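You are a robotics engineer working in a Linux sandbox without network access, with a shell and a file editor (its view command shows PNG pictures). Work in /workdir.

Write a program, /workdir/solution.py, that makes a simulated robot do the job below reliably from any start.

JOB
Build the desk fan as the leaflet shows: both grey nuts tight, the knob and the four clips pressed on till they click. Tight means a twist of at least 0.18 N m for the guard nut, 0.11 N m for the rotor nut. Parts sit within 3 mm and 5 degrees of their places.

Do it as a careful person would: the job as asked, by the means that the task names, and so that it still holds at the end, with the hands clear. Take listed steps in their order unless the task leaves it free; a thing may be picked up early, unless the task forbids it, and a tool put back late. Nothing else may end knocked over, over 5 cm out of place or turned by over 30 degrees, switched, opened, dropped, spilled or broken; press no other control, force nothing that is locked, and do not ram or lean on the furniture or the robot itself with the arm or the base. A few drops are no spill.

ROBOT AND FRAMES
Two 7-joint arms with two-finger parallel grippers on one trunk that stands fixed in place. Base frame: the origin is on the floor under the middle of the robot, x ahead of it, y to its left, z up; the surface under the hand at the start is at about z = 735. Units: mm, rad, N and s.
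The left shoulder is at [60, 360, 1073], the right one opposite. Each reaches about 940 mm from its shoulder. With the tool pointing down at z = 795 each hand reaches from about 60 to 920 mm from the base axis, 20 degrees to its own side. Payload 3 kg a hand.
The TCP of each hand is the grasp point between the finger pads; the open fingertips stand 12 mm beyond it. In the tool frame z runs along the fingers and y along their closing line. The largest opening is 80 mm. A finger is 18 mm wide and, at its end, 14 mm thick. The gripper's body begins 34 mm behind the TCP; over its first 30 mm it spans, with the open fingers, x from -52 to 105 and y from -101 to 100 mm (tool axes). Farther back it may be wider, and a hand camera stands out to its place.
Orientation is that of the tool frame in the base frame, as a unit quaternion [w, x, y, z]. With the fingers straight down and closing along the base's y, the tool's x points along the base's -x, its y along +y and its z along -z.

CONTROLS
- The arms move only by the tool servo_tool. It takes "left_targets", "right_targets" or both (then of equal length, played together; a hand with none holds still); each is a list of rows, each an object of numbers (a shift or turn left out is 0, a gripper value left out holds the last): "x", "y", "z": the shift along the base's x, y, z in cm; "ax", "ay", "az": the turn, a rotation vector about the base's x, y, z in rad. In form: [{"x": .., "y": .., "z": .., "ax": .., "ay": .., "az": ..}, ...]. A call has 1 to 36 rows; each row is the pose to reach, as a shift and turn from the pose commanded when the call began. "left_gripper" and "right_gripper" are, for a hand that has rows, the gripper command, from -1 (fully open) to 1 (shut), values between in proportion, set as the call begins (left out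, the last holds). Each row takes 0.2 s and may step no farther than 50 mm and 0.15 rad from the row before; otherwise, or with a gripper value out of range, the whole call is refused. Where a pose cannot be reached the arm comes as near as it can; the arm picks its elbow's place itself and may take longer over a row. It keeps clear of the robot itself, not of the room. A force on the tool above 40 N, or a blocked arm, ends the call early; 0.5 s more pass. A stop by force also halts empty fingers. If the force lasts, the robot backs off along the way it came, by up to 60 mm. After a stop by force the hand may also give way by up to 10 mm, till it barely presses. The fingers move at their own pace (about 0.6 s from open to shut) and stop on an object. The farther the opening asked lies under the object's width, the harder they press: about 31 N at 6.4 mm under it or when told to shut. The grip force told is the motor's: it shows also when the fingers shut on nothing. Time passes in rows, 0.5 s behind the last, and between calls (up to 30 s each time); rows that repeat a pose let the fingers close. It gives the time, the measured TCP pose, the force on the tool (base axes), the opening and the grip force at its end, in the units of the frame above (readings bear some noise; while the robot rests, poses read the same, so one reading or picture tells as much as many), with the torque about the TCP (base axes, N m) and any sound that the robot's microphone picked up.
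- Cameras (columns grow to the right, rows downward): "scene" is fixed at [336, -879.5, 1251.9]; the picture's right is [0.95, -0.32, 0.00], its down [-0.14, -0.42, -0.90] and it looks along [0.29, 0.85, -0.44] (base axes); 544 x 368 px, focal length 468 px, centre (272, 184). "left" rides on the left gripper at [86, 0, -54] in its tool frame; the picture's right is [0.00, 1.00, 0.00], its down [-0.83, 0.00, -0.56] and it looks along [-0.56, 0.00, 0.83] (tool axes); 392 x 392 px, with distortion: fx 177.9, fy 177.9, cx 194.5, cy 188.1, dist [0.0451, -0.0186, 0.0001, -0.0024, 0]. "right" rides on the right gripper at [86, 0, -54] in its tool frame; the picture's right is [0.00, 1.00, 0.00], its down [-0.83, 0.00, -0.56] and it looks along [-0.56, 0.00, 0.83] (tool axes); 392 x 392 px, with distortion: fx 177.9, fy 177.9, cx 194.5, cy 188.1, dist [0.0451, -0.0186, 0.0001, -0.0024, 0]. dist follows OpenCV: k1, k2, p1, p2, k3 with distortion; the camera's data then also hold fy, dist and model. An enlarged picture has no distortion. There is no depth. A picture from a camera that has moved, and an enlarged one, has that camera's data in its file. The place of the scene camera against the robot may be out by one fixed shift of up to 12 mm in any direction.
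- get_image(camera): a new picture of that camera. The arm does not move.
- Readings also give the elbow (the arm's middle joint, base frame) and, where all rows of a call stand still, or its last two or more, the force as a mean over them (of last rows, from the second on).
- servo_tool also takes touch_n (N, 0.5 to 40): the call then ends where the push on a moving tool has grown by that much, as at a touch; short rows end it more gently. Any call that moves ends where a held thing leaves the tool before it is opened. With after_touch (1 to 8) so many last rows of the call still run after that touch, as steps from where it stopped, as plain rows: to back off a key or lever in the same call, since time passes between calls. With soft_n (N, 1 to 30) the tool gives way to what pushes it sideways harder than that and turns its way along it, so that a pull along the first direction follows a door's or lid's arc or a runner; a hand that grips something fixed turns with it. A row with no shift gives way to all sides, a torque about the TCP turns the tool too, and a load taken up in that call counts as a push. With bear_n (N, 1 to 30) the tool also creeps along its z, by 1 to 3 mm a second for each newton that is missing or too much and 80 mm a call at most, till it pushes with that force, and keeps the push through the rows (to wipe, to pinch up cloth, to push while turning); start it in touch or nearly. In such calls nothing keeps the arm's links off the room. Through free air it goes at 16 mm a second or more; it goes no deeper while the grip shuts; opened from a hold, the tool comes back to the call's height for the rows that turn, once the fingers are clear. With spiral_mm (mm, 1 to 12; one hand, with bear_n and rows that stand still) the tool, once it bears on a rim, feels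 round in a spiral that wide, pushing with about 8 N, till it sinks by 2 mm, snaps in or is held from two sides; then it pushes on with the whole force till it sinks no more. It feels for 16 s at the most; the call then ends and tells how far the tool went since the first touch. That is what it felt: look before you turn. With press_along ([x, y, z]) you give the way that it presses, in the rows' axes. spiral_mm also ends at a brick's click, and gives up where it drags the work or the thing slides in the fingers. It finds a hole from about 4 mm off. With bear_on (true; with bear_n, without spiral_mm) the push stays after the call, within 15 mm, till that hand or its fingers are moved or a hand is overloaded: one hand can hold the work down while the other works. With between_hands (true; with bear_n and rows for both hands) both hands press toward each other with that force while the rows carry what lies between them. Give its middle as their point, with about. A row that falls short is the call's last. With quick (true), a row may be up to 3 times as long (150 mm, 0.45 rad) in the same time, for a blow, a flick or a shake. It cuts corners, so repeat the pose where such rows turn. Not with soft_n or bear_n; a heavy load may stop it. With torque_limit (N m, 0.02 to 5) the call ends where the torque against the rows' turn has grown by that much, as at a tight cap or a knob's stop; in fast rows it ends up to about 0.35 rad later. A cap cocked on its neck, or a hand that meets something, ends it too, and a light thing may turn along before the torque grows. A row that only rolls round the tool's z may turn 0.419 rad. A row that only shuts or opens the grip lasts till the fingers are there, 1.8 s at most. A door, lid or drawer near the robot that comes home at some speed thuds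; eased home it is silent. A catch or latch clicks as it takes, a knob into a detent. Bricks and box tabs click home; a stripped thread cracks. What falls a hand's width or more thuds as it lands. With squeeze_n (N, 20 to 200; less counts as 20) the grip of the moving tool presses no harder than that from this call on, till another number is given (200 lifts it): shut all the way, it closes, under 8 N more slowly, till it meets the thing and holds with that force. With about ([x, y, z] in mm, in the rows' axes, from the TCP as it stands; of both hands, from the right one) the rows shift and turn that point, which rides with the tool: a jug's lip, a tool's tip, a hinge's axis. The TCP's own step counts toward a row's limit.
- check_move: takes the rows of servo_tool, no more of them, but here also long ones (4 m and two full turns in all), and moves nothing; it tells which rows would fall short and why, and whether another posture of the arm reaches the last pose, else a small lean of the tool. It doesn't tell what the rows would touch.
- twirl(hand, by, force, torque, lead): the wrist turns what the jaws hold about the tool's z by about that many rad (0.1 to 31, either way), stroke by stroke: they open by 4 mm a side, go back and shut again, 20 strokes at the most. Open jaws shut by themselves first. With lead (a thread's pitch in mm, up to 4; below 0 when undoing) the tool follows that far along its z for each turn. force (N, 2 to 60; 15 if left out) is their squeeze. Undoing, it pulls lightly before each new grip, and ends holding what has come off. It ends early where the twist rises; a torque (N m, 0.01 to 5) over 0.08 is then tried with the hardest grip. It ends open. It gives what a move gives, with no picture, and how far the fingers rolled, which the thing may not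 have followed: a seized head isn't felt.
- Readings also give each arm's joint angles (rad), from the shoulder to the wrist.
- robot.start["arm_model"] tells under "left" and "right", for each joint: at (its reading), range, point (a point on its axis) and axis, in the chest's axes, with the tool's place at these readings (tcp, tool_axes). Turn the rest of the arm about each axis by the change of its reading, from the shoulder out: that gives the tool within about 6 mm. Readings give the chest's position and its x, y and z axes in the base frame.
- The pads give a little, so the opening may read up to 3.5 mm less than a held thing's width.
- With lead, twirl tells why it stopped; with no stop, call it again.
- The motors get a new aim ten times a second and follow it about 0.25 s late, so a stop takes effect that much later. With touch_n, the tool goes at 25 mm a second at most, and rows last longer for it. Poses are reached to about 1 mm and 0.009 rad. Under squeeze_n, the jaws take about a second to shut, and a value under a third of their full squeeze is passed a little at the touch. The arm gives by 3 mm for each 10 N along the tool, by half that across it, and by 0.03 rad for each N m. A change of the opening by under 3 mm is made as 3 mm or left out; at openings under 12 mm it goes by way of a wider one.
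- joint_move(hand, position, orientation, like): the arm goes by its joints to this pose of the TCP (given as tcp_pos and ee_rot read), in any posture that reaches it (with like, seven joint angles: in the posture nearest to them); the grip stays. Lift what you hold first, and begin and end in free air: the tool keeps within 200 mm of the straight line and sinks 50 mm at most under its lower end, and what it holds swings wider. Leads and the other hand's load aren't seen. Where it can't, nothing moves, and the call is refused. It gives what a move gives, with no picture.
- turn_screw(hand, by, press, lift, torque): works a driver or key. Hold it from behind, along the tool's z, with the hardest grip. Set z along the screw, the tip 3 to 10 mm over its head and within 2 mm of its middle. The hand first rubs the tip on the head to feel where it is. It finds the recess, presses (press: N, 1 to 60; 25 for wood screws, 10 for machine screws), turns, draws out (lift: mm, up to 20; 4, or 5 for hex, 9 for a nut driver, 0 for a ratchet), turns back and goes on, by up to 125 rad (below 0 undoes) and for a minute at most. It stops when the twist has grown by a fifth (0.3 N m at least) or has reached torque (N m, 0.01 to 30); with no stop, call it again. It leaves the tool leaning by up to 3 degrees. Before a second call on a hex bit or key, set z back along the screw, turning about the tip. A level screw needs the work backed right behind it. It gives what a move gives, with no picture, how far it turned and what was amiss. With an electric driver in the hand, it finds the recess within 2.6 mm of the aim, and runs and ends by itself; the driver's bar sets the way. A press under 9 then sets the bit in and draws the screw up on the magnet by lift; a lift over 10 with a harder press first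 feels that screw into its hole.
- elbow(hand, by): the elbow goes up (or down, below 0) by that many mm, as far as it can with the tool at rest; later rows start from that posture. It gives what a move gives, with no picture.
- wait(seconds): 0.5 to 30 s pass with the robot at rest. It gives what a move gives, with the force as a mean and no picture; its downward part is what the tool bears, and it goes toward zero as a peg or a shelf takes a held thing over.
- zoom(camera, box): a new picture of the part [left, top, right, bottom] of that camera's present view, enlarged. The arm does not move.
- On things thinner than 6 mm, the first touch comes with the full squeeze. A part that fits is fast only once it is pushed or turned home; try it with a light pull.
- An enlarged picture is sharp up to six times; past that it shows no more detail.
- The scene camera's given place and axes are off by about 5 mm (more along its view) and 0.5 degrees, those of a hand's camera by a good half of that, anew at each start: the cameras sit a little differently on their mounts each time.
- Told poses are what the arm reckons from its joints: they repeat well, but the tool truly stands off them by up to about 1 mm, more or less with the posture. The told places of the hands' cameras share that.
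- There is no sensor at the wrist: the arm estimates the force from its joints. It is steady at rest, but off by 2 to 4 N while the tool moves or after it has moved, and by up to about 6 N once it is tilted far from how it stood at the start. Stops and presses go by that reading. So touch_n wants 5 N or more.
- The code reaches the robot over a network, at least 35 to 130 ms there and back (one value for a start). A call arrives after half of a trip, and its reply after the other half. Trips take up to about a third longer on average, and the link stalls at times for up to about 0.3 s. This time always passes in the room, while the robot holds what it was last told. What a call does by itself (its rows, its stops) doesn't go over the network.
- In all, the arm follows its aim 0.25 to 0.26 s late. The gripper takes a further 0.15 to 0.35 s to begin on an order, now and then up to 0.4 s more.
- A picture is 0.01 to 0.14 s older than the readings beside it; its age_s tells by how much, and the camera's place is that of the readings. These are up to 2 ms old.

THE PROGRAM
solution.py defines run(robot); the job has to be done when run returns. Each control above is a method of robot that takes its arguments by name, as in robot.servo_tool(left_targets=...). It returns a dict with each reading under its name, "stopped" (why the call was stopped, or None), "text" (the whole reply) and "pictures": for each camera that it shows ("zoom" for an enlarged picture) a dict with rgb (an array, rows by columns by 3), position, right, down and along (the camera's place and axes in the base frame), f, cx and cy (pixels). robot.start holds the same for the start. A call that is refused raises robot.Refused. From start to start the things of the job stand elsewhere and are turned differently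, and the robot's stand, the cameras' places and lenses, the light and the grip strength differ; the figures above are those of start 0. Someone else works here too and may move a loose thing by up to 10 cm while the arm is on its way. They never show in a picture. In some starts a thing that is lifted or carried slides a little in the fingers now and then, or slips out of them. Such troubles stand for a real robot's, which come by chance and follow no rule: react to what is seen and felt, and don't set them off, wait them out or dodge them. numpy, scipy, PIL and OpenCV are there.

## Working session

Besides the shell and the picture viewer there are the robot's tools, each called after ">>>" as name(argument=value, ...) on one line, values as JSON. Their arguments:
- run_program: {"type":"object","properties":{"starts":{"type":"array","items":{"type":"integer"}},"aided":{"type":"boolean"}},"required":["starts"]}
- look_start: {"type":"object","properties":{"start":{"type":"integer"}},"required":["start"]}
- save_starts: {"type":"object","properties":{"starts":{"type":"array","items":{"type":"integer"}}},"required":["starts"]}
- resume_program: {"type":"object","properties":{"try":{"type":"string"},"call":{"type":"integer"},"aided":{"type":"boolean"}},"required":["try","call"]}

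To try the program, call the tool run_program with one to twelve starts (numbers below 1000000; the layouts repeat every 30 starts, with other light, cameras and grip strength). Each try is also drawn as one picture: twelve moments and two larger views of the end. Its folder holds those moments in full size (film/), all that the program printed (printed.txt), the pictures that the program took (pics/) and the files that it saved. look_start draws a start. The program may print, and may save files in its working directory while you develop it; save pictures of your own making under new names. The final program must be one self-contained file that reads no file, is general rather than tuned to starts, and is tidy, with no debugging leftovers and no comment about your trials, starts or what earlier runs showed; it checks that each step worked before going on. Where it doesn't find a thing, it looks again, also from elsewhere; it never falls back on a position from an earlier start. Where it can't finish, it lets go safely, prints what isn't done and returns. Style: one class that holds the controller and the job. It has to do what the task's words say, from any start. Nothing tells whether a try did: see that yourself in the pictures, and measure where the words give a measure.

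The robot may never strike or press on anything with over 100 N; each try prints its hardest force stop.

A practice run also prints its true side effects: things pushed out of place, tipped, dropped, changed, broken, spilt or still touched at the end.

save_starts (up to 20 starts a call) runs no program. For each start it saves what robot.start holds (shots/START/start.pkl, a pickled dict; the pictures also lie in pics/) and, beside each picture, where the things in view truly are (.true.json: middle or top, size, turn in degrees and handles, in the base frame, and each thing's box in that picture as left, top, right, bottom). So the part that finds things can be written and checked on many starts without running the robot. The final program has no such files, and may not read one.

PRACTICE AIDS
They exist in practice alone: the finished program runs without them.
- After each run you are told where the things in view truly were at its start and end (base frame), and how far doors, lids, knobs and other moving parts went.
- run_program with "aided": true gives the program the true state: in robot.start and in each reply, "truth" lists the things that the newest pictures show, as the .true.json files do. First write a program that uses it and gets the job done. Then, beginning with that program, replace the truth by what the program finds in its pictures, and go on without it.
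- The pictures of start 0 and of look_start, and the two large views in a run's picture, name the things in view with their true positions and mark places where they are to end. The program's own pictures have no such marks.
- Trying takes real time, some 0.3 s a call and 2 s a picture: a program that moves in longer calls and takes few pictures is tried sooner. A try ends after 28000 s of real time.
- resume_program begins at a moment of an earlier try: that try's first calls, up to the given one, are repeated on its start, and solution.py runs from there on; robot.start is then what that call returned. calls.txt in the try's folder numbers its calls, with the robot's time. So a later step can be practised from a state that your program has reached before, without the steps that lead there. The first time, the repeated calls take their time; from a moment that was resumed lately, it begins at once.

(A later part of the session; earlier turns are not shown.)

```bash
cd /workdir && cat src/core.py
```

```text
"""Builds the desk fan: stand, knob, bowl guard, guard nut, spacer, rotor, rotor nut, domed guard and four clips.

The hands' cameras map the table from above, and each part is then measured by laying a model's edges
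on enlarged pictures.  Every step is checked by sight, touch or sound; after a setback the table is
mapped anew and the step is tried again.  Units: mm, rad, N and s.
"""
import collections
import contextlib
import copy
import functools
import itertools
import math
from types import SimpleNamespace

import cv2
import numpy as np
from scipy.ndimage import minimum_filter1d
from scipy.spatial.transform import Rotation

TABLE = 735.0
UP = np.array([0.0, 0.0, 1.0])
DOWN = np.diag([-1.0, 1.0, -1.0])
MOUNT_AT = np.array([86.0, 0.0, -54.0])
MOUNT_AXES = Rotation.from_euler("zy", [90.0, -34.22], degrees=True).as_matrix()

# Kinds of edge: weights on the change of log colour from the inside outwards.
ANY, LIGHT, DARK, ORANGE, ON_MAT = range(5)
EDGE_WEIGHTS = np.array([[0, 0, 0], [-.5, -.1, -.4], [.33, .33, .33], [-.7, .3, .4], [-1.5, 2, -.5]])


def turn(vector):
    return Rotation.from_rotvec(vector).as_matrix()


def turn_of(matrix):
    return Rotation.from_matrix(matrix).as_rotvec()


def spin(angle):
    return turn([0.0, 0.0, angle])


def heading(angle):
    return np.array([math.cos(angle), math.sin(angle), 0.0])


def unit(vectors):
    return vectors / np.linalg.norm(vectors, axis=-1, keepdims=True)


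def square_to(vectors, axes):
    """The directions of these vectors, with their parts along the axes taken away."""
    return unit(vectors - axes * np.sum(vectors * axes, axis=-1, keepdims=True))


def wrapped(angle):
    return (angle + math.pi) % (2 * math.pi) - math.pi


def pose(at, axes=None):
    return SimpleNamespace(at=np.array(at, float), axes=np.eye(3) if axes is None else axes)


def place(frame, points):
    """Points of a frame, in that frame's parent."""
    return frame.at + np.asarray(points, float) @ frame.axes.T


def within(frame, points):
    """Points of a frame's parent, in that frame."""
    return (np.asarray(points, float) - frame.at) @ frame.axes


def chain(outer, inner):
    return pose(place(outer, inner.at), outer.axes @ inner.axes)


def inverse(frame):
    return pose(-frame.at @ frame.axes, frame.axes.T)


def yaw_of(frame):
    return math.atan2(frame.axes[1, 0], frame.axes[0, 0])


def tilt_of(frame):
    return math.acos(np.clip(frame.axes[2, 2], -1, 1))


def make_view(picture, camera):
    """A picture with its camera's pose, and its smoothed log colours."""
    smooth = cv2.GaussianBlur(picture["rgb"].astype(np.float32), (0, 0), 0.9)
    return SimpleNamespace(at=camera.at, axes=camera.axes, f=picture["f"], rgb=picture["rgb"],
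                           centre=np.array([picture["cx"], picture["cy"]]) - 0.5,
                           log=np.log(smooth + 12.0))


def project(view, points):
    local = within(view, points)
    return view.centre + view.f * local[..., :2] / np.maximum(local[..., 2:], 1.0)


def sample(image, pixels):
    grid = pixels.reshape(pixels.shape[0], -1, 2).astype(np.float32)
    values = cv2.remap(image, grid, None, cv2.INTER_LINEAR, borderMode=cv2.BORDER_REPLICATE)
    return values.reshape(pixels.shape[:-1] + image.shape[2:])


def in_sight(view, pixels, margin=3):
    rows, columns = view.rgb.shape[:2]
    return np.all((pixels > margin) & (pixels < np.array([columns, rows]) - 1 - margin), -1)


# An edge is an array of rows: point (3), tangent (3), kind.  Seen from the camera,
# the thing lies to the left of the tangent.
def line(start, end, kind, count=12):
    start, end = np.array(start, float), np.array(end, float)
    points = start + np.linspace(0, 1, count)[:, None] * (end - start)
    tangent = (end - start) / np.linalg.norm(end - start)
    return np.column_stack([points, np.tile(tangent, (count, 1)), np.full(count, kind)])


def ring(radius, z, kind, count=48, centre=(0.0, 0.0), hole=False):
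    a = np.linspace(0, 2 * math.pi, count, endpoint=False)
    way = -1.0 if hole else 1.0
    return np.column_stack([centre[0] + radius * np.cos(a), centre[1] + radius * np.sin(a),
                            np.full(count, z), -way * np.sin(a), way * np.cos(a),
                            np.zeros(count), np.full(count, kind)])


def solid(profile, centre=(0.0, 0.0)):
    """Surface points of a round body, from its (radius, z) profile."""
    return np.vstack([ring(radius, z, ANY, 72, centre)[:, :3] for radius, z in profile])


def silhouette(view, frame, points, kind, count=64):
    """The outline of the convex body that these points of the frame span."""
    pixels = project(view, place(frame, points))
    order = cv2.convexHull(pixels.astype(np.float32), clockwise=True, returnPoints=False)[:, 0]
    order = np.append(order, order[0])
    run = np.append(0, np.cumsum(np.linalg.norm(np.diff(pixels[order], axis=0), axis=1)))
    stops = (np.arange(count) + 0.5) * run[-1] / count

    def along(where):
        return np.column_stack([np.interp(where % run[-1], run, points[order, k]) for k in range(3)])

    tangents = along(stops + run[-1] / 300) - along(stops - run[-1] / 300)
    tangents /= np.linalg.norm(tangents, axis=1, keepdims=True) + 1e-9
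    return np.column_stack([along(stops), tangents, np.full(count, kind)])


def edge_pixels(view, frame, edge):
    """Where an edge's points show, and its outward normals there."""
    pixels = project(view, place(frame, edge[:, :3]))
    step = project(view, place(frame, edge[:, :3] + 0.05 * edge[:, 3:6])) - pixels
    step /= np.linalg.norm(step, axis=1, keepdims=True) + 1e-9
    return pixels, np.column_stack([-step[:, 1], step[:, 0]])


def edge_strength(view, pixels, normals, kinds, reach):
    """The strength of each point's kind of edge, pixel by pixel along its normal."""
    across = np.arange(-reach - 2, reach + 3)[None, :, None, None] * normals[:, None, None]
    sideways = np.arange(-2, 3)[None, None, :, None] * (normals[:, ::-1] * [1, -1])[:, None, None]
    colours = sample(view.log, pixels[:, None, None] + across + sideways).mean(2)
    change = colours[:, 2:] - colours[:, :-2]
    signed = np.einsum("nsc,nc->ns", change, EDGE_WEIGHTS[kinds])
    return np.where((kinds == ANY)[:, None], np.linalg.norm(change, axis=2) / 1.7, signed)


def find_edges(view, pixels, normals, kinds, reach):
    """How far along its normal each point's edge lies, and whether there is one."""
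    strength = edge_strength(view, pixels, normals, kinds, reach)
    middle, before, after = strength[:, 1:-1], strength[:, :-2], strength[:, 2:]
    offsets = np.arange(-reach, reach + 1)
    peaks = np.where((middle >= before) & (middle > after), np.minimum(middle, 0.25 + 0.2 * middle), 0)
    best = np.argmax(peaks * (1 - 0.5 * (offsets / reach) ** 2), axis=1)
    rows = np.arange(len(best))
    a, b, c = before[rows, best], middle[rows, best], after[rows, best]
    found = peaks[rows, best] > 0.025
    return offsets[best] + np.where(found, 0.5 * (a - c) / np.minimum(a - 2 * b + c, -1e-6), 0), found


def nudged(frame, step):
    return pose(frame.at + step[:3], turn(step[3:]) @ frame.axes)


def fit_pose(views, outline, guess, freedom, reaches=(4.0, 2.5, 1.5, 1.0, 0.7, 0.7)):
    """Lay a model's edges on those of the pictures.

    outline(view, frame) gives the edges that the view should show, freedom how far the
    three shifts and three turns may stray from the guess, and reaches how far (mm) each
    round searches.  The result also holds its support: the share of the edges found.
    """
    freedom = np.array(freedom, float) + 1e-5
    total = np.zeros(6)
    frame, support = guess, 0.0
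    for reach_mm in reaches:
        slopes, misses, scales, hits = [], [], [], []
        for view in views:
            edge = outline(view, frame)
            pixels, normals = edge_pixels(view, frame, edge)
            seen = in_sight(view, pixels)
            if seen.sum() < 4:
                continue
            edge, pixels, normals = edge[seen], pixels[seen], normals[seen]
            per_mm = view.f / np.median(within(view, place(frame, edge[:, :3]))[:, 2])
            reach = max(3, int(round(reach_mm * per_mm)))
            miss, found = find_edges(view, pixels, normals, edge[:, 6].astype(int), reach)
            moved = [project(view, place(nudged(frame, nudge), edge[:, :3])) for nudge in 1e-3 * np.eye(6)]
            slopes.append(np.column_stack([np.sum((m - pixels) * normals, 1) * 1e3 for m in moved])[found])
            misses.append(miss[found])
            scales.append(np.tile([max(1.0, reach / 4), max(1.5, 0.4 * per_mm)], (found.sum(), 1)))
            hits.append(len(found))
        if not hits or sum(map(len, misses)) < 8:
            support = 0.0
            break
        slope, miss, scale = np.vstack(slopes), np.concatenate(misses), np.vstack(scales)
        step = np.zeros(6)
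        for widen in (4.0, 2.0, 1.4, 1.0, 1.0, 1.0):
            weight = 0.15 / (1 + ((miss - slope @ step) / (widen * scale[:, 0])) ** 2) ** 2
            step = np.linalg.solve(slope.T @ (slope * weight[:, None]) + np.diag(freedom ** -2),
                                   slope.T @ (weight * miss) - total * freedom ** -2)
        total += step
        frame = nudged(guess, total)
        support = np.sum(np.abs(miss - slope @ step) < scale[:, 1]) / sum(hits)
    return SimpleNamespace(at=frame.at, axes=frame.axes, support=float(support))


def shift_scores(view, frame, edge, shifts, slack):
    """How well an edge lies on the picture under each of these shifts, give or take slack mm."""
    points = place(frame, edge[:, :3])
    normals = edge_pixels(view, frame, edge)[1]
    gap = max(1.5, slack * view.f / np.median(within(view, points)[:, 2]))
    smooth = cv2.GaussianBlur(view.log, (0, 0), gap / 2)
    pixels = project(view, points[None] + shifts[:, None])
    change = sample(smooth, pixels + gap * normals) - sample(smooth, pixels - gap * normals)
    kinds = edge[:, 6].astype(int)
    strength = np.where(kinds == ANY, np.linalg.norm(change, axis=2) / 1.7,
                        np.einsum("snc,nc->sn", change, EDGE_WEIGHTS[kinds]))
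    return np.mean(np.tanh(strength / 0.3) * in_sight(view, pixels), axis=1)


def lattice(extents, step):
    """Shifts that fill a box of these half sizes."""
    ranges = [step * np.arange(-int(extent / step), int(extent / step) + 1) for extent in extents]
    return np.stack(np.meshgrid(*ranges, indexing="ij"), -1).reshape(-1, 3)


def search_pose(views, outline, guess, shifts, slack, yaws=(0.0,), tilts=((0.0, 0.0, 0.0),)):
    """The guess, moved by the shift, the yaw and the tilt under which its edges fit best."""
    frames = [pose(guess.at, turn(tilt) @ guess.axes @ spin(yaw)) for tilt in tilts for yaw in yaws]
    scores = np.array([sum(shift_scores(view, frame, outline(view, frame), shifts, slack) for view in views)
                       for frame in frames])
    turn_index, shift_index = np.unravel_index(np.argmax(scores), scores.shape)
    return pose(guess.at + shifts[shift_index], frames[turn_index].axes)
```

```bash
cd /workdir && sed -n 1,500p src/job.py
```

```text
# The parts in the leaflet's order, each with the number of its peg.
ORDER = ([(name, 0) for name in ("knob", "bowl", "guard nut", "spacer", "rotor", "rotor nut", "dome")]
         + [("clip", peg) for peg in range(4)])
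TIGHT = {"guard nut": 0.18, "rotor nut": 0.11}
BEARING = {"guard nut": (8, 12, 16), "rotor nut": (3, 6, 9)}
TRUNK = np.array([0.0, 0.0, 2000.0, 150.0])
# The table as a disc, lowered so that the hand may come nearer to it than to the things on it.
FLOOR = np.array([0.0, 0.0, TABLE - 10, 5000.0])
WORK_SPOT, HANDY_SPOT = np.array([420.0, 0.0]), np.array([620.0, 200.0])
SURVEYS = ([(400, 200), (580, 200), (760, 200)], [(360, 60), (520, 330), (660, 40), (780, 330)])
SEEK = [(0, 0), (1, 0), (-1, 0), (0, 1), (0, -1), (2, 0), (-2, 0), (1, 1), (-1, -1), (1, -1), (-1, 1),
        (0, 2), (0, -2), (3, 0), (-3, 0)]
# The least gap for the hand's body: in general, and where there is no choice.
WIDE_BERTH, CLOSE_BERTH = 12.0, 2.0
GENTLE_SQUEEZE, FULL_SQUEEZE = 20, 200
TRIES = 8


class Trouble(Exception):
    """A step went wrong, and may be tried again."""


class FanBuilder:
    def __init__(self, robot):
        self.robot = robot
        self.now = dict(robot.start)
        self.offered, self.snaps, self.strokes = False, 0, 0
        self.hands = [self.new_hand("left", 1), self.new_hand("right", -1)]
        self.stand = None
        self.loose, self.fitted, self.impostors = [], [], []
        self.room = np.full(CELLS.shape[:2], 1000.0)
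        self.leaflet = np.full(CELLS.shape[:2], 1000.0)
        self.setbacks = 0
        self.random = np.random.default_rng(0)

    def new_hand(self, name, side):
        hand = SimpleNamespace(name=name, side=side, lens=self.robot.start["pictures"][name], holds=None, parked=True,
                               mount=pose(MOUNT_AT, MOUNT_AXES), shoulder=np.array([60.0, side * 360.0, 1073.0]))
        hand.told_mount = within(self.tool(hand), hand.lens["position"])
        return hand

    # Readings and motion

    def call(self, control, **arguments):
        try:
            reply = getattr(self.robot, control)(**arguments)
        except self.robot.Refused as refusal:
            raise Trouble(f"{control} was refused: {refusal}") from refusal
        self.now.update(reply)
        self.snaps += "heard: " in reply["text"] and "snap" in reply["text"]
        return reply

    def reading(self, hand, name):
        return np.array(self.now[f"{hand.name}_{name}"], float)

    def tool(self, hand):
        axes = Rotation.from_quat(np.roll(self.reading(hand, "ee_rot"), -1)).as_matrix()
        return pose(self.reading(hand, "tcp_pos"), axes)

    def here(self, hand):
        return stance_of(hand, self.tool(hand), self.reading(hand, "joint angles")[6])

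    def servo(self, hand, steps, opening=None, **options):
        """Play steps (shift, turn) from where the hand is.  Tells whether a touch ended them."""
        rows = [dict(zip(("x", "y", "z", "ax", "ay", "az"), map(float, (*shift / 10, *twist)))) for shift, twist in steps]
        options[f"{hand.name}_targets"] = rows
        if opening is not None:
            options[f"{hand.name}_gripper"] = float(np.clip(1 - opening / 40, -1, 1))
        if opening:
            options["squeeze_n"] = FULL_SQUEEZE
        reply = self.call("servo_tool", **options)
        stop = reply["stopped"] or ""
        if "left the tool" in stop:
            name, hand.holds = hand.holds.name if hand.holds else "part", None
            raise Trouble(f"the {name} slipped out of the fingers")
        touch = "touch_n" in options and "the force on the tool" in stop
        if "out of reach" in reply["text"] or stop and not touch:
            raise Trouble(stop or "a pose was out of reach")
        return touch

    def move(self, hand, *goals, pace=40.0, rest=1, **options):
        """Take a hand through these stances in straight lines.  Tells whether a touch stopped it."""
        stances = route(self.here(hand), goals, pace)
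        stances += stances[-1:] * rest
        while stances:
            start, yaw = self.tool(hand), self.here(hand)[5]
            count = 1 + len(list(itertools.takewhile(lambda stance: abs(stance[5] - yaw) < 2.8, stances[1:36])))
            tools, stances = [stance_pose(stance) for stance in stances[:count]], stances[count:]
            if self.servo(hand, [(tool.at - start.at, turn_of(tool.axes @ start.axes.T)) for tool in tools], **options):
                return True
        return False

    def stay(self, hand, rows, **options):
        self.servo(hand, [(np.zeros(3), np.zeros(3))] * rows, **options)

    def lift(self, hand, by, **options):
        self.move(hand, raised(self.here(hand), by), **options)

    def roll(self, hand, by, wait=0, sink=0.0, pace=0.4, **options):
        """Turn the upright hand about its axis, after a wait for the fingers."""
        count = max(1, math.ceil(abs(by) / pace))
        shares = [0.0] * wait + [(k + 1) / count for k in range(count)]
        self.servo(hand, [(-sink * share * UP, by * share * UP) for share in shares], **options)

    # Keeping clear of things

    def fan_discs(self):
        return [discs_of(thing(name, self.seat(name, peg))) for name, peg in self.fitted]

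    def gaps(self, hand, stances, opening, ignore=None):
        """For each stance: how clear the fingers, the rest of the arm and what it holds are."""
        things = [item for item in [self.stand, *self.loose] if item and item is not ignore]
        discs = np.vstack([TRUNK, *map(discs_of, things), *self.fan_discs(), FLOOR])
        fingers = least_gap(carried(stances, finger_balls(opening)), discs[:-1], self.leaflet)
        body = np.minimum(least_gap(carried(stances, HAND_BALLS), discs, self.leaflet),
                          least_gap(arm_state(hand, stances).balls, discs[1:], self.leaflet))
        if not hand.holds:
            return fingers, body, np.full(len(stances), np.inf)
        bulk = np.array(BULK[hand.holds.name], float)
        bottoms = np.column_stack([place(hand.holds, bulk[:, :3] * [1, 1, 0]), bulk[:, 3]])
        return fingers, body, least_gap(carried(stances, bottoms), discs[:-1], self.leaflet, flat=True)

    def costs(self, hand, stances, opening, ignore=None, berth=WIDE_BERTH):
        """How awkward each stance is; infinite where the hand can't stand."""
        stances = np.array(stances)
        arm, balls = arm_state(hand, stances), carried(stances, HAND_BALLS)
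        fingers, body, _ = self.gaps(hand, stances, opening, ignore)
        beyond = np.maximum(0, 35 - self.room[cell_of(balls)]) * (balls[..., 2] - balls[..., 3] < TABLE + 20)
        cost = (0.4 * np.maximum(0, 9 - fingers) ** 2 + 0.12 * np.maximum(0, 24 - body) ** 2 + 2 * beyond.max(1)
                + 0.15 * np.maximum(0, np.abs(arm.stretch - 465) - 165) + 2 * np.maximum(0, arm.stretch - 695)
                + 2 * np.maximum(0, np.abs(arm.roll) - 1) ** 2
                + 80 * np.maximum(0, 0.25 - arm.pitch) + 40 * np.linalg.norm(stances[:, 3:5], axis=1)
                + 0.05 * np.maximum(0, -hand.side * stances[:, 1]))
        possible = ((arm.stretch > SHORTEST_STRETCH) & (arm.stretch < LONGEST_STRETCH) & (arm.pitch > LEAST_WRIST_PITCH)
                    & (np.abs(arm.roll) < LAST_JOINT_SWING) & (fingers > 0) & (body > berth))
        return np.where(possible, cost + 4 * self.setbacks * self.random.random(len(cost)), np.inf)

    def way(self, hand, goal, opening):
        """The corners of the lowest clear way to a stance."""
        start, width = self.here(hand), max(opening or 0, float(self.reading(hand, "width")))
        for floor in np.arange(min(start[2], goal[2]), TABLE + 340, 15):
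            first, last = raised(start, max(0, floor - start[2])), raised(goal, max(0, floor - goal[2]))
            if np.min(self.gaps(hand, np.array([first, *route(first, [last], 15)]), width)) > 14:
                return first, last, goal
        return raised(start, TABLE + 325 - start[2]), raised(goal, TABLE + 325 - goal[2]), goal

    def raise_elbow(self, hand):
        """Bring the elbow back over the arm if it has swung out while the hand is upright and high."""
        stance, elbow = self.here(hand), self.reading(hand, "elbow") - hand.shoulder
        swung = abs(np.cross(square_to(stance[:3] - hand.shoulder, UP), elbow)[2]) > 130
        if swung and stance[2] > TABLE + 150 and np.linalg.norm(stance[3:5]) < 0.05:
            with contextlib.suppress(Trouble):
                self.call("elbow", hand=hand.name, by=200)

    def travel(self, hand, goal, opening=None, rest=1):
        """Go to a stance, with the other hand out of the way."""
        for other in self.hands:
            if other is not hand and not other.parked:
                self.park(other)
        hand.parked = False
        self.raise_elbow(hand)
        self.move(hand, *self.way(hand, goal, opening), opening=opening, rest=rest)

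    def park(self, hand):
        for other in self.hands:
            other.parked = True
        self.travel(hand, upright([500, hand.side * 590, TABLE + 305], 0.0), rest=0)
        hand.parked = True

    def first_possible(self, hand, stances, opening):
        possible = np.flatnonzero(np.isfinite(self.costs(hand, stances, opening)))
        if not len(possible):
            raise Trouble("no room for the hand")
        return stances[possible[0]]

    # Pictures

    def zoom(self, hand, box):
        picture = self.call("zoom", camera=hand.name, box=[round(float(v), 1) for v in box])["pictures"]["zoom"]
        told = np.array([picture["right"], picture["down"], picture["along"]], float).T
        axes = Rotation.from_matrix(told @ MOUNT_AXES.T).as_matrix()
        tool = pose(np.array(picture["position"]) - axes @ hand.told_mount, axes)
        view = make_view(picture, chain(tool, hand.mount))
        view.tool = tool
        return view

    def pixel(self, hand, point):
        """Where a point shows in the hand's whole picture, and the pixels to a millimetre there."""
        lens, local = hand.lens, within(chain(self.tool(hand), hand.mount), point)
        depth = max(local[2], 1.0)
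        flat = local[:2] / depth
        spread = min(flat @ flat, 2.5)
        bend = 1 + spread * (lens["dist"][0] + spread * lens["dist"][1])
        return np.array([lens["cx"], lens["cy"]]) + lens["f"] * flat * bend, lens["f"] * math.sqrt(1 + spread) / depth

    def look(self, hand, point, radius):
        """An enlarged view of the ball of this radius round a point."""
        size = hand.lens["rgb"].shape[0]
        pixel, scale = self.pixel(hand, point)
        half = np.clip(radius * scale, 16, size / 2 - 1)
        pixel = np.clip(pixel, half, size - half)
        return self.zoom(hand, [*(pixel - half), *(pixel + half)])

    def look_at(self, hand, name, frame):
        """Views of those marks of a thing that the camera can see."""
        marks = [(place(frame, point), radius) for point, radius in sights_of(name)]
        size = hand.lens["rgb"].shape[0]
        seen = [mark for mark in marks[1:] if np.all(np.abs(self.pixel(hand, mark[0])[0] / size - [0.5, 0.4]) < [0.5, 0.4])]
        return [self.look(hand, point, radius) for point, radius in marks[:1] + seen]

    def finger_views(self, hand, opening):
        self.stay(hand, 5, opening=opening)
        width, views = float(self.reading(hand, "width")), []
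        for side in (1, -1):
            view = self.look(hand, place(self.tool(hand), [2, side * (width / 2 + 7), -1]), 22)
            view.at, view.axes, view.edge = MOUNT_AT, MOUNT_AXES, finger_edge(side, width)
            views.append(view)
        return views

    def calibrate(self, hand):
        """Find how the hand's camera sits on its mount, from where it sees the fingers."""
        views = self.finger_views(hand, 40) + self.finger_views(hand, 80)
        shifts = lattice((8, 8, 14), 1.0) @ MOUNT_AXES.T
        guess = search_pose(views[2:], lambda view, _: view.edge[:56:2], pose([0, 0, 0]), shifts, 0.8)
        seen = fit_pose(views, lambda view, _: view.edge, guess, [3, 3, 3, .004, .004, .004], (1.5, 1, .7, .5, .5))
        hand.mount = chain(inverse(seen), pose(MOUNT_AT, MOUNT_AXES))
        return seen.support > 0.8

    # Finding things

    def survey_views(self, stations):
        views = []
        for hand in self.hands:
            own = []
            for x, y in stations:
                self.travel(hand, upright([x, hand.side * y, TABLE + 325], 0.0), opening=80)
                own += [self.zoom(hand, [left, 0, left + 215, 215]) for left in (0, 177)]
            mat = mat_hue(own)
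            for view in own:
                view.tints = tints(view, mat)
            views += own
        return views

    def missing(self, name):
        fitted = sum(1 for done, _ in self.fitted if done == name)
        return (4 if name == "clip" else 1) - fitted

    def survey(self):
        """Map the table: the fan, the loose parts, the free mat and the leaflet."""
        views = []
        for stations in SURVEYS:
            views += self.survey_views(stations)
            levels = functools.lru_cache(None)(functools.partial(overhead, views))
            self.leaflet = leaflet_distances(views)
            found = self.spot_stand(levels), self.spot_parts(levels)
            self.map_room(mat_cells(levels(6)))
            if all(found):
                return

    def scores_for(self, levels, name):
        """How well a thing fits each cell, and its yaw there; less where it was looked for in vain."""
        scores, yaws = match(levels, name)
        if name == "stand":
            scores[scores < 0.65 * scores.max()] = 0
        for impostor in self.impostors:
            scores[cell_distances(impostor.at) < (25 if name == "stand" else 10)] *= 0.5 if impostor.name == name else 1.0
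        return scores, yaws

    def spot_stand(self, levels):
        """Find the stand, or see whether it has moved.  Tells whether it was plain to see."""
        name, least, plain = ("stand", 0.55 if self.fitted else 0.25, 0.5) if self.missing("bowl") else ("fan", 0.12, 0.3)
        scores, yaws = self.scores_for(levels, name)
        if self.fitted:
            scores[cell_distances(self.stand.at) > 150] = 0
        cell = best_cell(scores)
        at, yaw, moved = np.array([*CELLS[cell], TABLE]), yaws[cell], scores[cell] > least
        if moved and self.stand:
            folds = 2 * math.pi / SYMMETRY[name]
            change = wrapped((yaw - yaw_of(self.stand)) * folds) / folds
            moved, yaw = np.linalg.norm(at - self.stand.at) > 6 or abs(change) > 0.1, yaw_of(self.stand) + change
        if moved:
            self.stand = thing("stand", pose(at, spin(yaw)))
        return scores[cell] > plain

    def spot_parts(self, levels):
        """Find the parts that are still to be fitted, the large ones first.  Tells whether all were found."""
        self.loose, complete = [], True
        taken = np.zeros(CELLS.shape[:2], bool)
        under_fan = taken.copy() if self.missing("bowl") else cell_distances(self.stand.at) < radius_of("bowl") + 20
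        for name in ("bowl", "dome", "rotor", "guard nut", "knob", "spacer", "rotor nut", "clip"):
            if not self.missing(name):
                continue
            scores, yaws = self.scores_for(levels, name)
            for _ in range(self.missing(name)):
                cell = best_cell(np.where(taken, 0, scores))
                least, plain = (0.15, 0.45) if radius_of(name) > 50 else (0.3, 0.65)
                sure = scores[cell] > plain and not under_fan[cell]
                complete &= sure
                if scores[cell] > least:
                    self.loose.append(thing(name, pose([*CELLS[cell], TABLE], spin(yaws[cell])), sure=sure))
                    for x, y, _, radius in discs_of(self.loose[-1]):
                        taken |= cell_distances(np.array([x, y])) < radius + 5
        return complete

    def map_room(self, mat):
        """Note for each cell how far it is from the edge of the mat and from all that isn't of the fan."""
        for item in filter(None, [self.stand, *self.loose]):
            mat = mat | (cell_distances(item.at) < radius_of(item.name) + 12)
        self.room = CELL * cv2.distanceTransform(mat.astype(np.uint8), cv2.DIST_L2, 5)

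    def free_spots(self, hand, others=(), nearby=False):
        """Handy or nearby places on the mat for the held part, with room to work round it, as choices (cost, pose)."""
        name, topples = hand.holds.name, hand.holds.topples
        space = 120 if topples else 10 if name in GUARDS else 50
        wanted = chain(self.tool(hand), hand.holds).at if nearby else HANDY_SPOT * [1, hand.side]
        cost = cell_distances(wanted) + 4 * np.maximum(0, radius_of(name) + space - self.room)
        cost += 20 * np.maximum(0, radius_of(name) + min(space, 30) - self.room)
        for item in filter(None, [self.stand, *self.loose, *others]):
            apart, distances = radius_of(name) + radius_of(item.name), cell_distances(item.at)
            cost += 20 * np.maximum(0, apart + 10 - distances) + 3 * np.maximum(0, apart + space + 10 - distances)
            if item.name == "stand":
                cost += 10 * np.maximum(0, elbow_room(name) - distances)
        frames, costs = [], []
        for _ in range(8):
            cell = best_cell(-cost)
            frames += [pose([*CELLS[cell], TABLE], spin(yaw)) for yaw in YAWS]
            costs += [0.1 * cost[cell]] * len(YAWS)
            cost[cell_distances(CELLS[cell]) < 60] = np.inf
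        if topples == 1:
            grip = grips_of(name, (TIPPING_LEAN,), 1)[0]
            costs += np.min([self.costs(other, [stance_of(other, chain(frame, grip)) for frame in frames], opening_for(name))
                             for other in self.hands], axis=0, initial=200)
        return list(zip(costs, frames))

    def work_spot(self):
        """A place for the stand that both hands reach well, with as few parts near it as may be."""
        away = cell_distances(WORK_SPOT)
        cost = away + 4 * np.maximum(0, away - 80) + 20 * np.maximum(0, radius_of("stand") + 8 - self.room)
        for item in self.loose:
            short = elbow_room(item.name) - cell_distances(item.at)
            cost += 1000 * (short > 0) if item.name in GUARDS else 300 * (short > 0) + 3 * np.clip(short + 60, 0, 60)
        return np.array([*CELLS[best_cell(-cost)], TABLE])

    def seat(self, name, peg=0):
        """The pose of a part when it is fitted."""
        offset = {"knob": PIN * [1, 1, 0], "clip": PEGS[peg]}.get(name, np.zeros(3))
        return chain(self.stand, pose(offset + PARTS[name].seat * UP))

    def measure(self, views, item, search=9.0, kind=ANY):
        """The pose of a thing that lies about where and how it is thought to."""
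        if off_mat(item):
            seen = fit_pose(views, outline_of(item.name), item, [2, 2, 1, .02, .02, .03 * (item.name in GUARDS)], (3, 2, 1.2, .8, .6))
            seen.topples = 0
            return seen
        guess, turns = item, item.name in ("stand", *GUARDS) or item.topples == 1
        if search:
            yaws = YAWS[:16] - math.pi / 2 if item.topples == 1 else np.linspace(-.12, .12, 7) if turns else (0.0,)
            guess = search_pose(views, outline_of(item.name, item.topples, kind), item, lattice((search, search, 0), 1.0), 1.0, yaws)
        reaches = (3, 2, 1.2, .8, .6) if item.name in GUARDS else (2, 1.2, .8, .5, .5)
        seen = fit_pose(views, outline_of(item.name, item.topples), guess, [3, 3, 0.7 if turns else 1.5, 0, 0, .05 * turns], reaches)
        seen.at[2], seen.topples = TABLE, item.topples
        return seen

    def measure_small(self, views, item):
        """The same for a small part, which may be upright, on its side or upside down."""
        name = item.name
        seen = self.measure(views, thing(name, item), 14)
        if seen.support < 0.9:
            fits = [self.measure(views, thing(name, item, topples), 14, kind) for topples in range(3) for kind in (ANY, ON_MAT)]
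            seen = max(fits, key=lambda fit: fit.support - 0.1 * (fit.topples == 1))
        topples = 1 if seen.topples == 1 else 2 * (not ROUND[name].through and bore_shows(views[0], name, seen))
        if topples != seen.topples:
            seen = self.measure(views, thing(name, seen, topples), search=0)
        if name == "guard nut" and not topples and two_toned(views[0], name, seen):
            seen.support = 0.0
        return seen

    def measure_guard(self, views, item):
        """The same for a guard, which may lean on the stand's foot."""
        seen = self.measure(views, item)
        if seen.support < 0.8:
            leaning = fit_askew(views, item.name, pose(item.at + 8 * UP, item.axes), (12, 12, 8), 0.3)
            if leaning.support > seen.support + 0.1 and off_mat(leaning):
                seen, seen.topples = leaning, 0
        return seen

    def measure_fan(self, hand, yaw):
        """Take the stand's place anew, from straight above its shaft."""
        self.travel(hand, overlooking(self.stand.at, yaw, 300), rest=2)
        crowns = [name for name, _ in self.fitted if name in CROWNS]
        if not crowns and not hand.holds:
            seen = self.measure(self.look_at(hand, "stand", self.stand), self.stand)
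            self.accept(self.stand, seen)
        views = [self.look(hand, self.stand.at + z * UP, radius) for z, radius in ((180, 20), (135, 45))]
        outline = crown_outline(crowns[-1]) if crowns else head_outline
        seen = search_pose(views, outline, self.stand, lattice((12, 12, 0), 0.8), 0.8)
        seen = fit_pose(views, outline, seen, [2, 2, 0, 0, 0, 0 if crowns else .02], (1.5, 1, .7, .5))
        if self.missing("rotor nut") and seen.support > 0.35:
            seen = fit_pose(views[:1], shaft_outline, seen, [1, 1, 0, 0, 0, 0], (1.5, 1, .7, .5, .5))
        if seen.support < 0.6:
            raise Trouble("the stand isn't where it was")
        self.stand = thing("stand", seen)

    def measure_pegs(self, hand):
        """Take the stand's yaw anew, from the tabs of the bowl on it."""
        self.measure_fan(hand, 0.0)
        self.travel(hand, overlooking(self.stand.at, 0.0, 385, short=45), rest=2)
        bowl = self.seat("bowl")
        wide = self.look(hand, bowl.at + 34 * UP, 125)
        bowl = search_pose([wide], tab_outline, bowl, lattice((1, 1, 0), 1.0), 1.5, np.arange(-1.2, .37, .02))
        views = [wide] + [self.look(hand, place(bowl, peg + 36 * UP), 24) for peg in PEGS]
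        seen = fit_pose(views, rim_outline, bowl, [1, 1, 1, 0, 0, .05], (3, 2, 1.2, .8, .6))
        if seen.support < 0.4:
            raise Trouble("the bowl's pegs can't be made out")
        self.stand.axes = seen.axes

    def measure_post(self, hand, name, peg, yaw):
        """The seat of the held part, from a fresh look at the post that it goes on."""
        seat = self.seat(name, peg)
        if name == "clip":
            self.travel(hand, overlooking(seat.at, yaw, 140), rest=2)
            views = [self.look(hand, seat.at, 18)]
            seen = search_pose(views, peg_in_eyelet_outline, seat, lattice((8, 8, 0), 0.5), 0.5)
            seen = fit_pose(views, peg_in_eyelet_outline, seen, [2, 2, 0, 0, 0, 0], (1, .7, .5))
            if seen.support < 0.5:
                raise Trouble("the peg isn't where it was")
            seen = search_pose(views, peg_outline, seen, lattice((1.25, 1.25, 0), 0.25), 0.3)
            return fit_pose(views, peg_outline, seen, [.5, .5, 0, 0, 0, 0], (.5, .4, .4))
        if name == "knob":
            self.travel(hand, self.carrying(hand, pose(seat.at + 38 * UP, spin(yaw) @ self.held_axes(hand))), rest=2)
            views = [self.look(hand, place(self.stand, PIN), 16)]
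            seen = search_pose(views, pin_outline, self.stand, lattice((3, 3, 0), 0.5), 0.6)
            seen = fit_pose(views, pin_outline, seen, [2, 2, 0, 0, 0, 0], (1.2, .8, .5, .5))
            if seen.support < 0.45:
                raise Trouble("the pin isn't where it was")
            return pose(seat.at + seen.at - self.stand.at, seat.axes)
        if name != "dome":
            self.measure_fan(hand, yaw)
        return self.seat(name, peg)

    # Taking, carrying and putting down

    def held_axes(self, hand):
        """The axes of the held part when it is upright and the tool has no yaw."""
        return spin(-stance_of(hand, inverse(hand.holds))[5])

    def carrying(self, hand, frame):
        """The stance that puts the held part at this pose."""
        return stance_of(hand, chain(frame, inverse(hand.holds)))

    def viewpoints(self, item, stance):
        """Stances from which to measure a thing before it is gripped, the best first."""
        yaw, afar = stance[5], [overlooking(item.at, 0.0, 300, short) for short in (0, 90, 180)]
        if item.name == "stand" or item.name in GUARDS:
            return [overlooking(item.at, yaw, height) for height in ((300,) if item.name == "stand" else (250, 330))] + afar
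        return [overlooking(item.at, yaw, height, 25) for height in (130, 190)] + [raised(stance, by) for by in (100, 60)] + afar

    def plan_grip(self, item, leans, cants=(0.0,), berth=WIDE_BERTH, goal=None):
        """The cost, hand and grip that suit best to take a thing, and to leave it at a goal."""
        grips, opening, plans = grips_of(item.name, leans, item.topples, cants), opening_for(item.name), []
        for hand in self.hands:
            stances = [stance_of(hand, chain(item, grip)) for grip in grips]
            views = self.costs(hand, [self.viewpoints(item, stance)[0] for stance in stances], opening)
            costs = self.costs(hand, stances, opening, item, berth) + np.minimum(0.3 * views, 15) + 3 * hand.parked
            if goal:
                leaving = self.costs(hand, [stance_of(hand, chain(goal, grip)) for grip in grips], opening, item, CLOSE_BERTH)
                costs += 0.3 * np.repeat(leaving.reshape(len(leans), -1).min(1), len(grips) // len(leans))
            plans.append((costs.min(), hand, grips[np.argmin(costs)]))
        return min(plans, key=lambda plan: plan[0])

    def confirm(self, item, seen):
        """Make sure that a thing was really seen; if it wasn't, note that its place deceives."""
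        if seen.support < (0.3 if item.name == "stand" else 0.55):
            self.impostors.append(copy.copy(item))
            raise Trouble(f"the {item.name} isn't where it was")

    def accept(self, item, seen):
        """Take over what was measured of a thing.  Tells whether it lies as it was thought to."""
        self.confirm(item, seen)
        as_thought = seen.topples == item.topples and abs(wrapped(yaw_of(seen) - yaw_of(item))) < 0.3
        item.ends_known &= seen.topples == item.topples or ROUND[item.name].through
        item.at, item.axes, item.topples = seen.at, seen.axes, seen.topples
        return as_thought

    def find(self, hand, item, grip):
        """Measure a loose thing from above and from close by, and end over it.  Tells whether the grip still suits it."""
        name, opening = item.name, opening_for(item.name)
        stance = stance_of(hand, chain(item, grip))
        self.travel(hand, self.first_possible(hand, self.viewpoints(item, stance), opening), opening, rest=2)
        views = self.look_at(hand, name, item)
        measure = self.measure_small if name in SMALL else self.measure_guard if name in GUARDS else self.measure
        if not self.accept(item, (self.measure if off_mat(item) else measure)(views, item)):
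            return False
        over = 40 if name in ("stand", "bowl") else discs_of(item)[0, 2] - item.at[2] + 38 - grip.at[2]
        self.travel(hand, shifted(stance_of(hand, chain(item, grip)), over * item.axes[:, 2]), rest=2)
        close = self.look_at(hand, name, item)
        self.confirm(item, self.measure(close, item, search=0))
        seen = self.measure(views + close, item, search=0)
        item.at, item.axes = seen.at, seen.axes
        if item.topples == 1 and not item.ends_known and grip.axes[0, 0] < 0:
```

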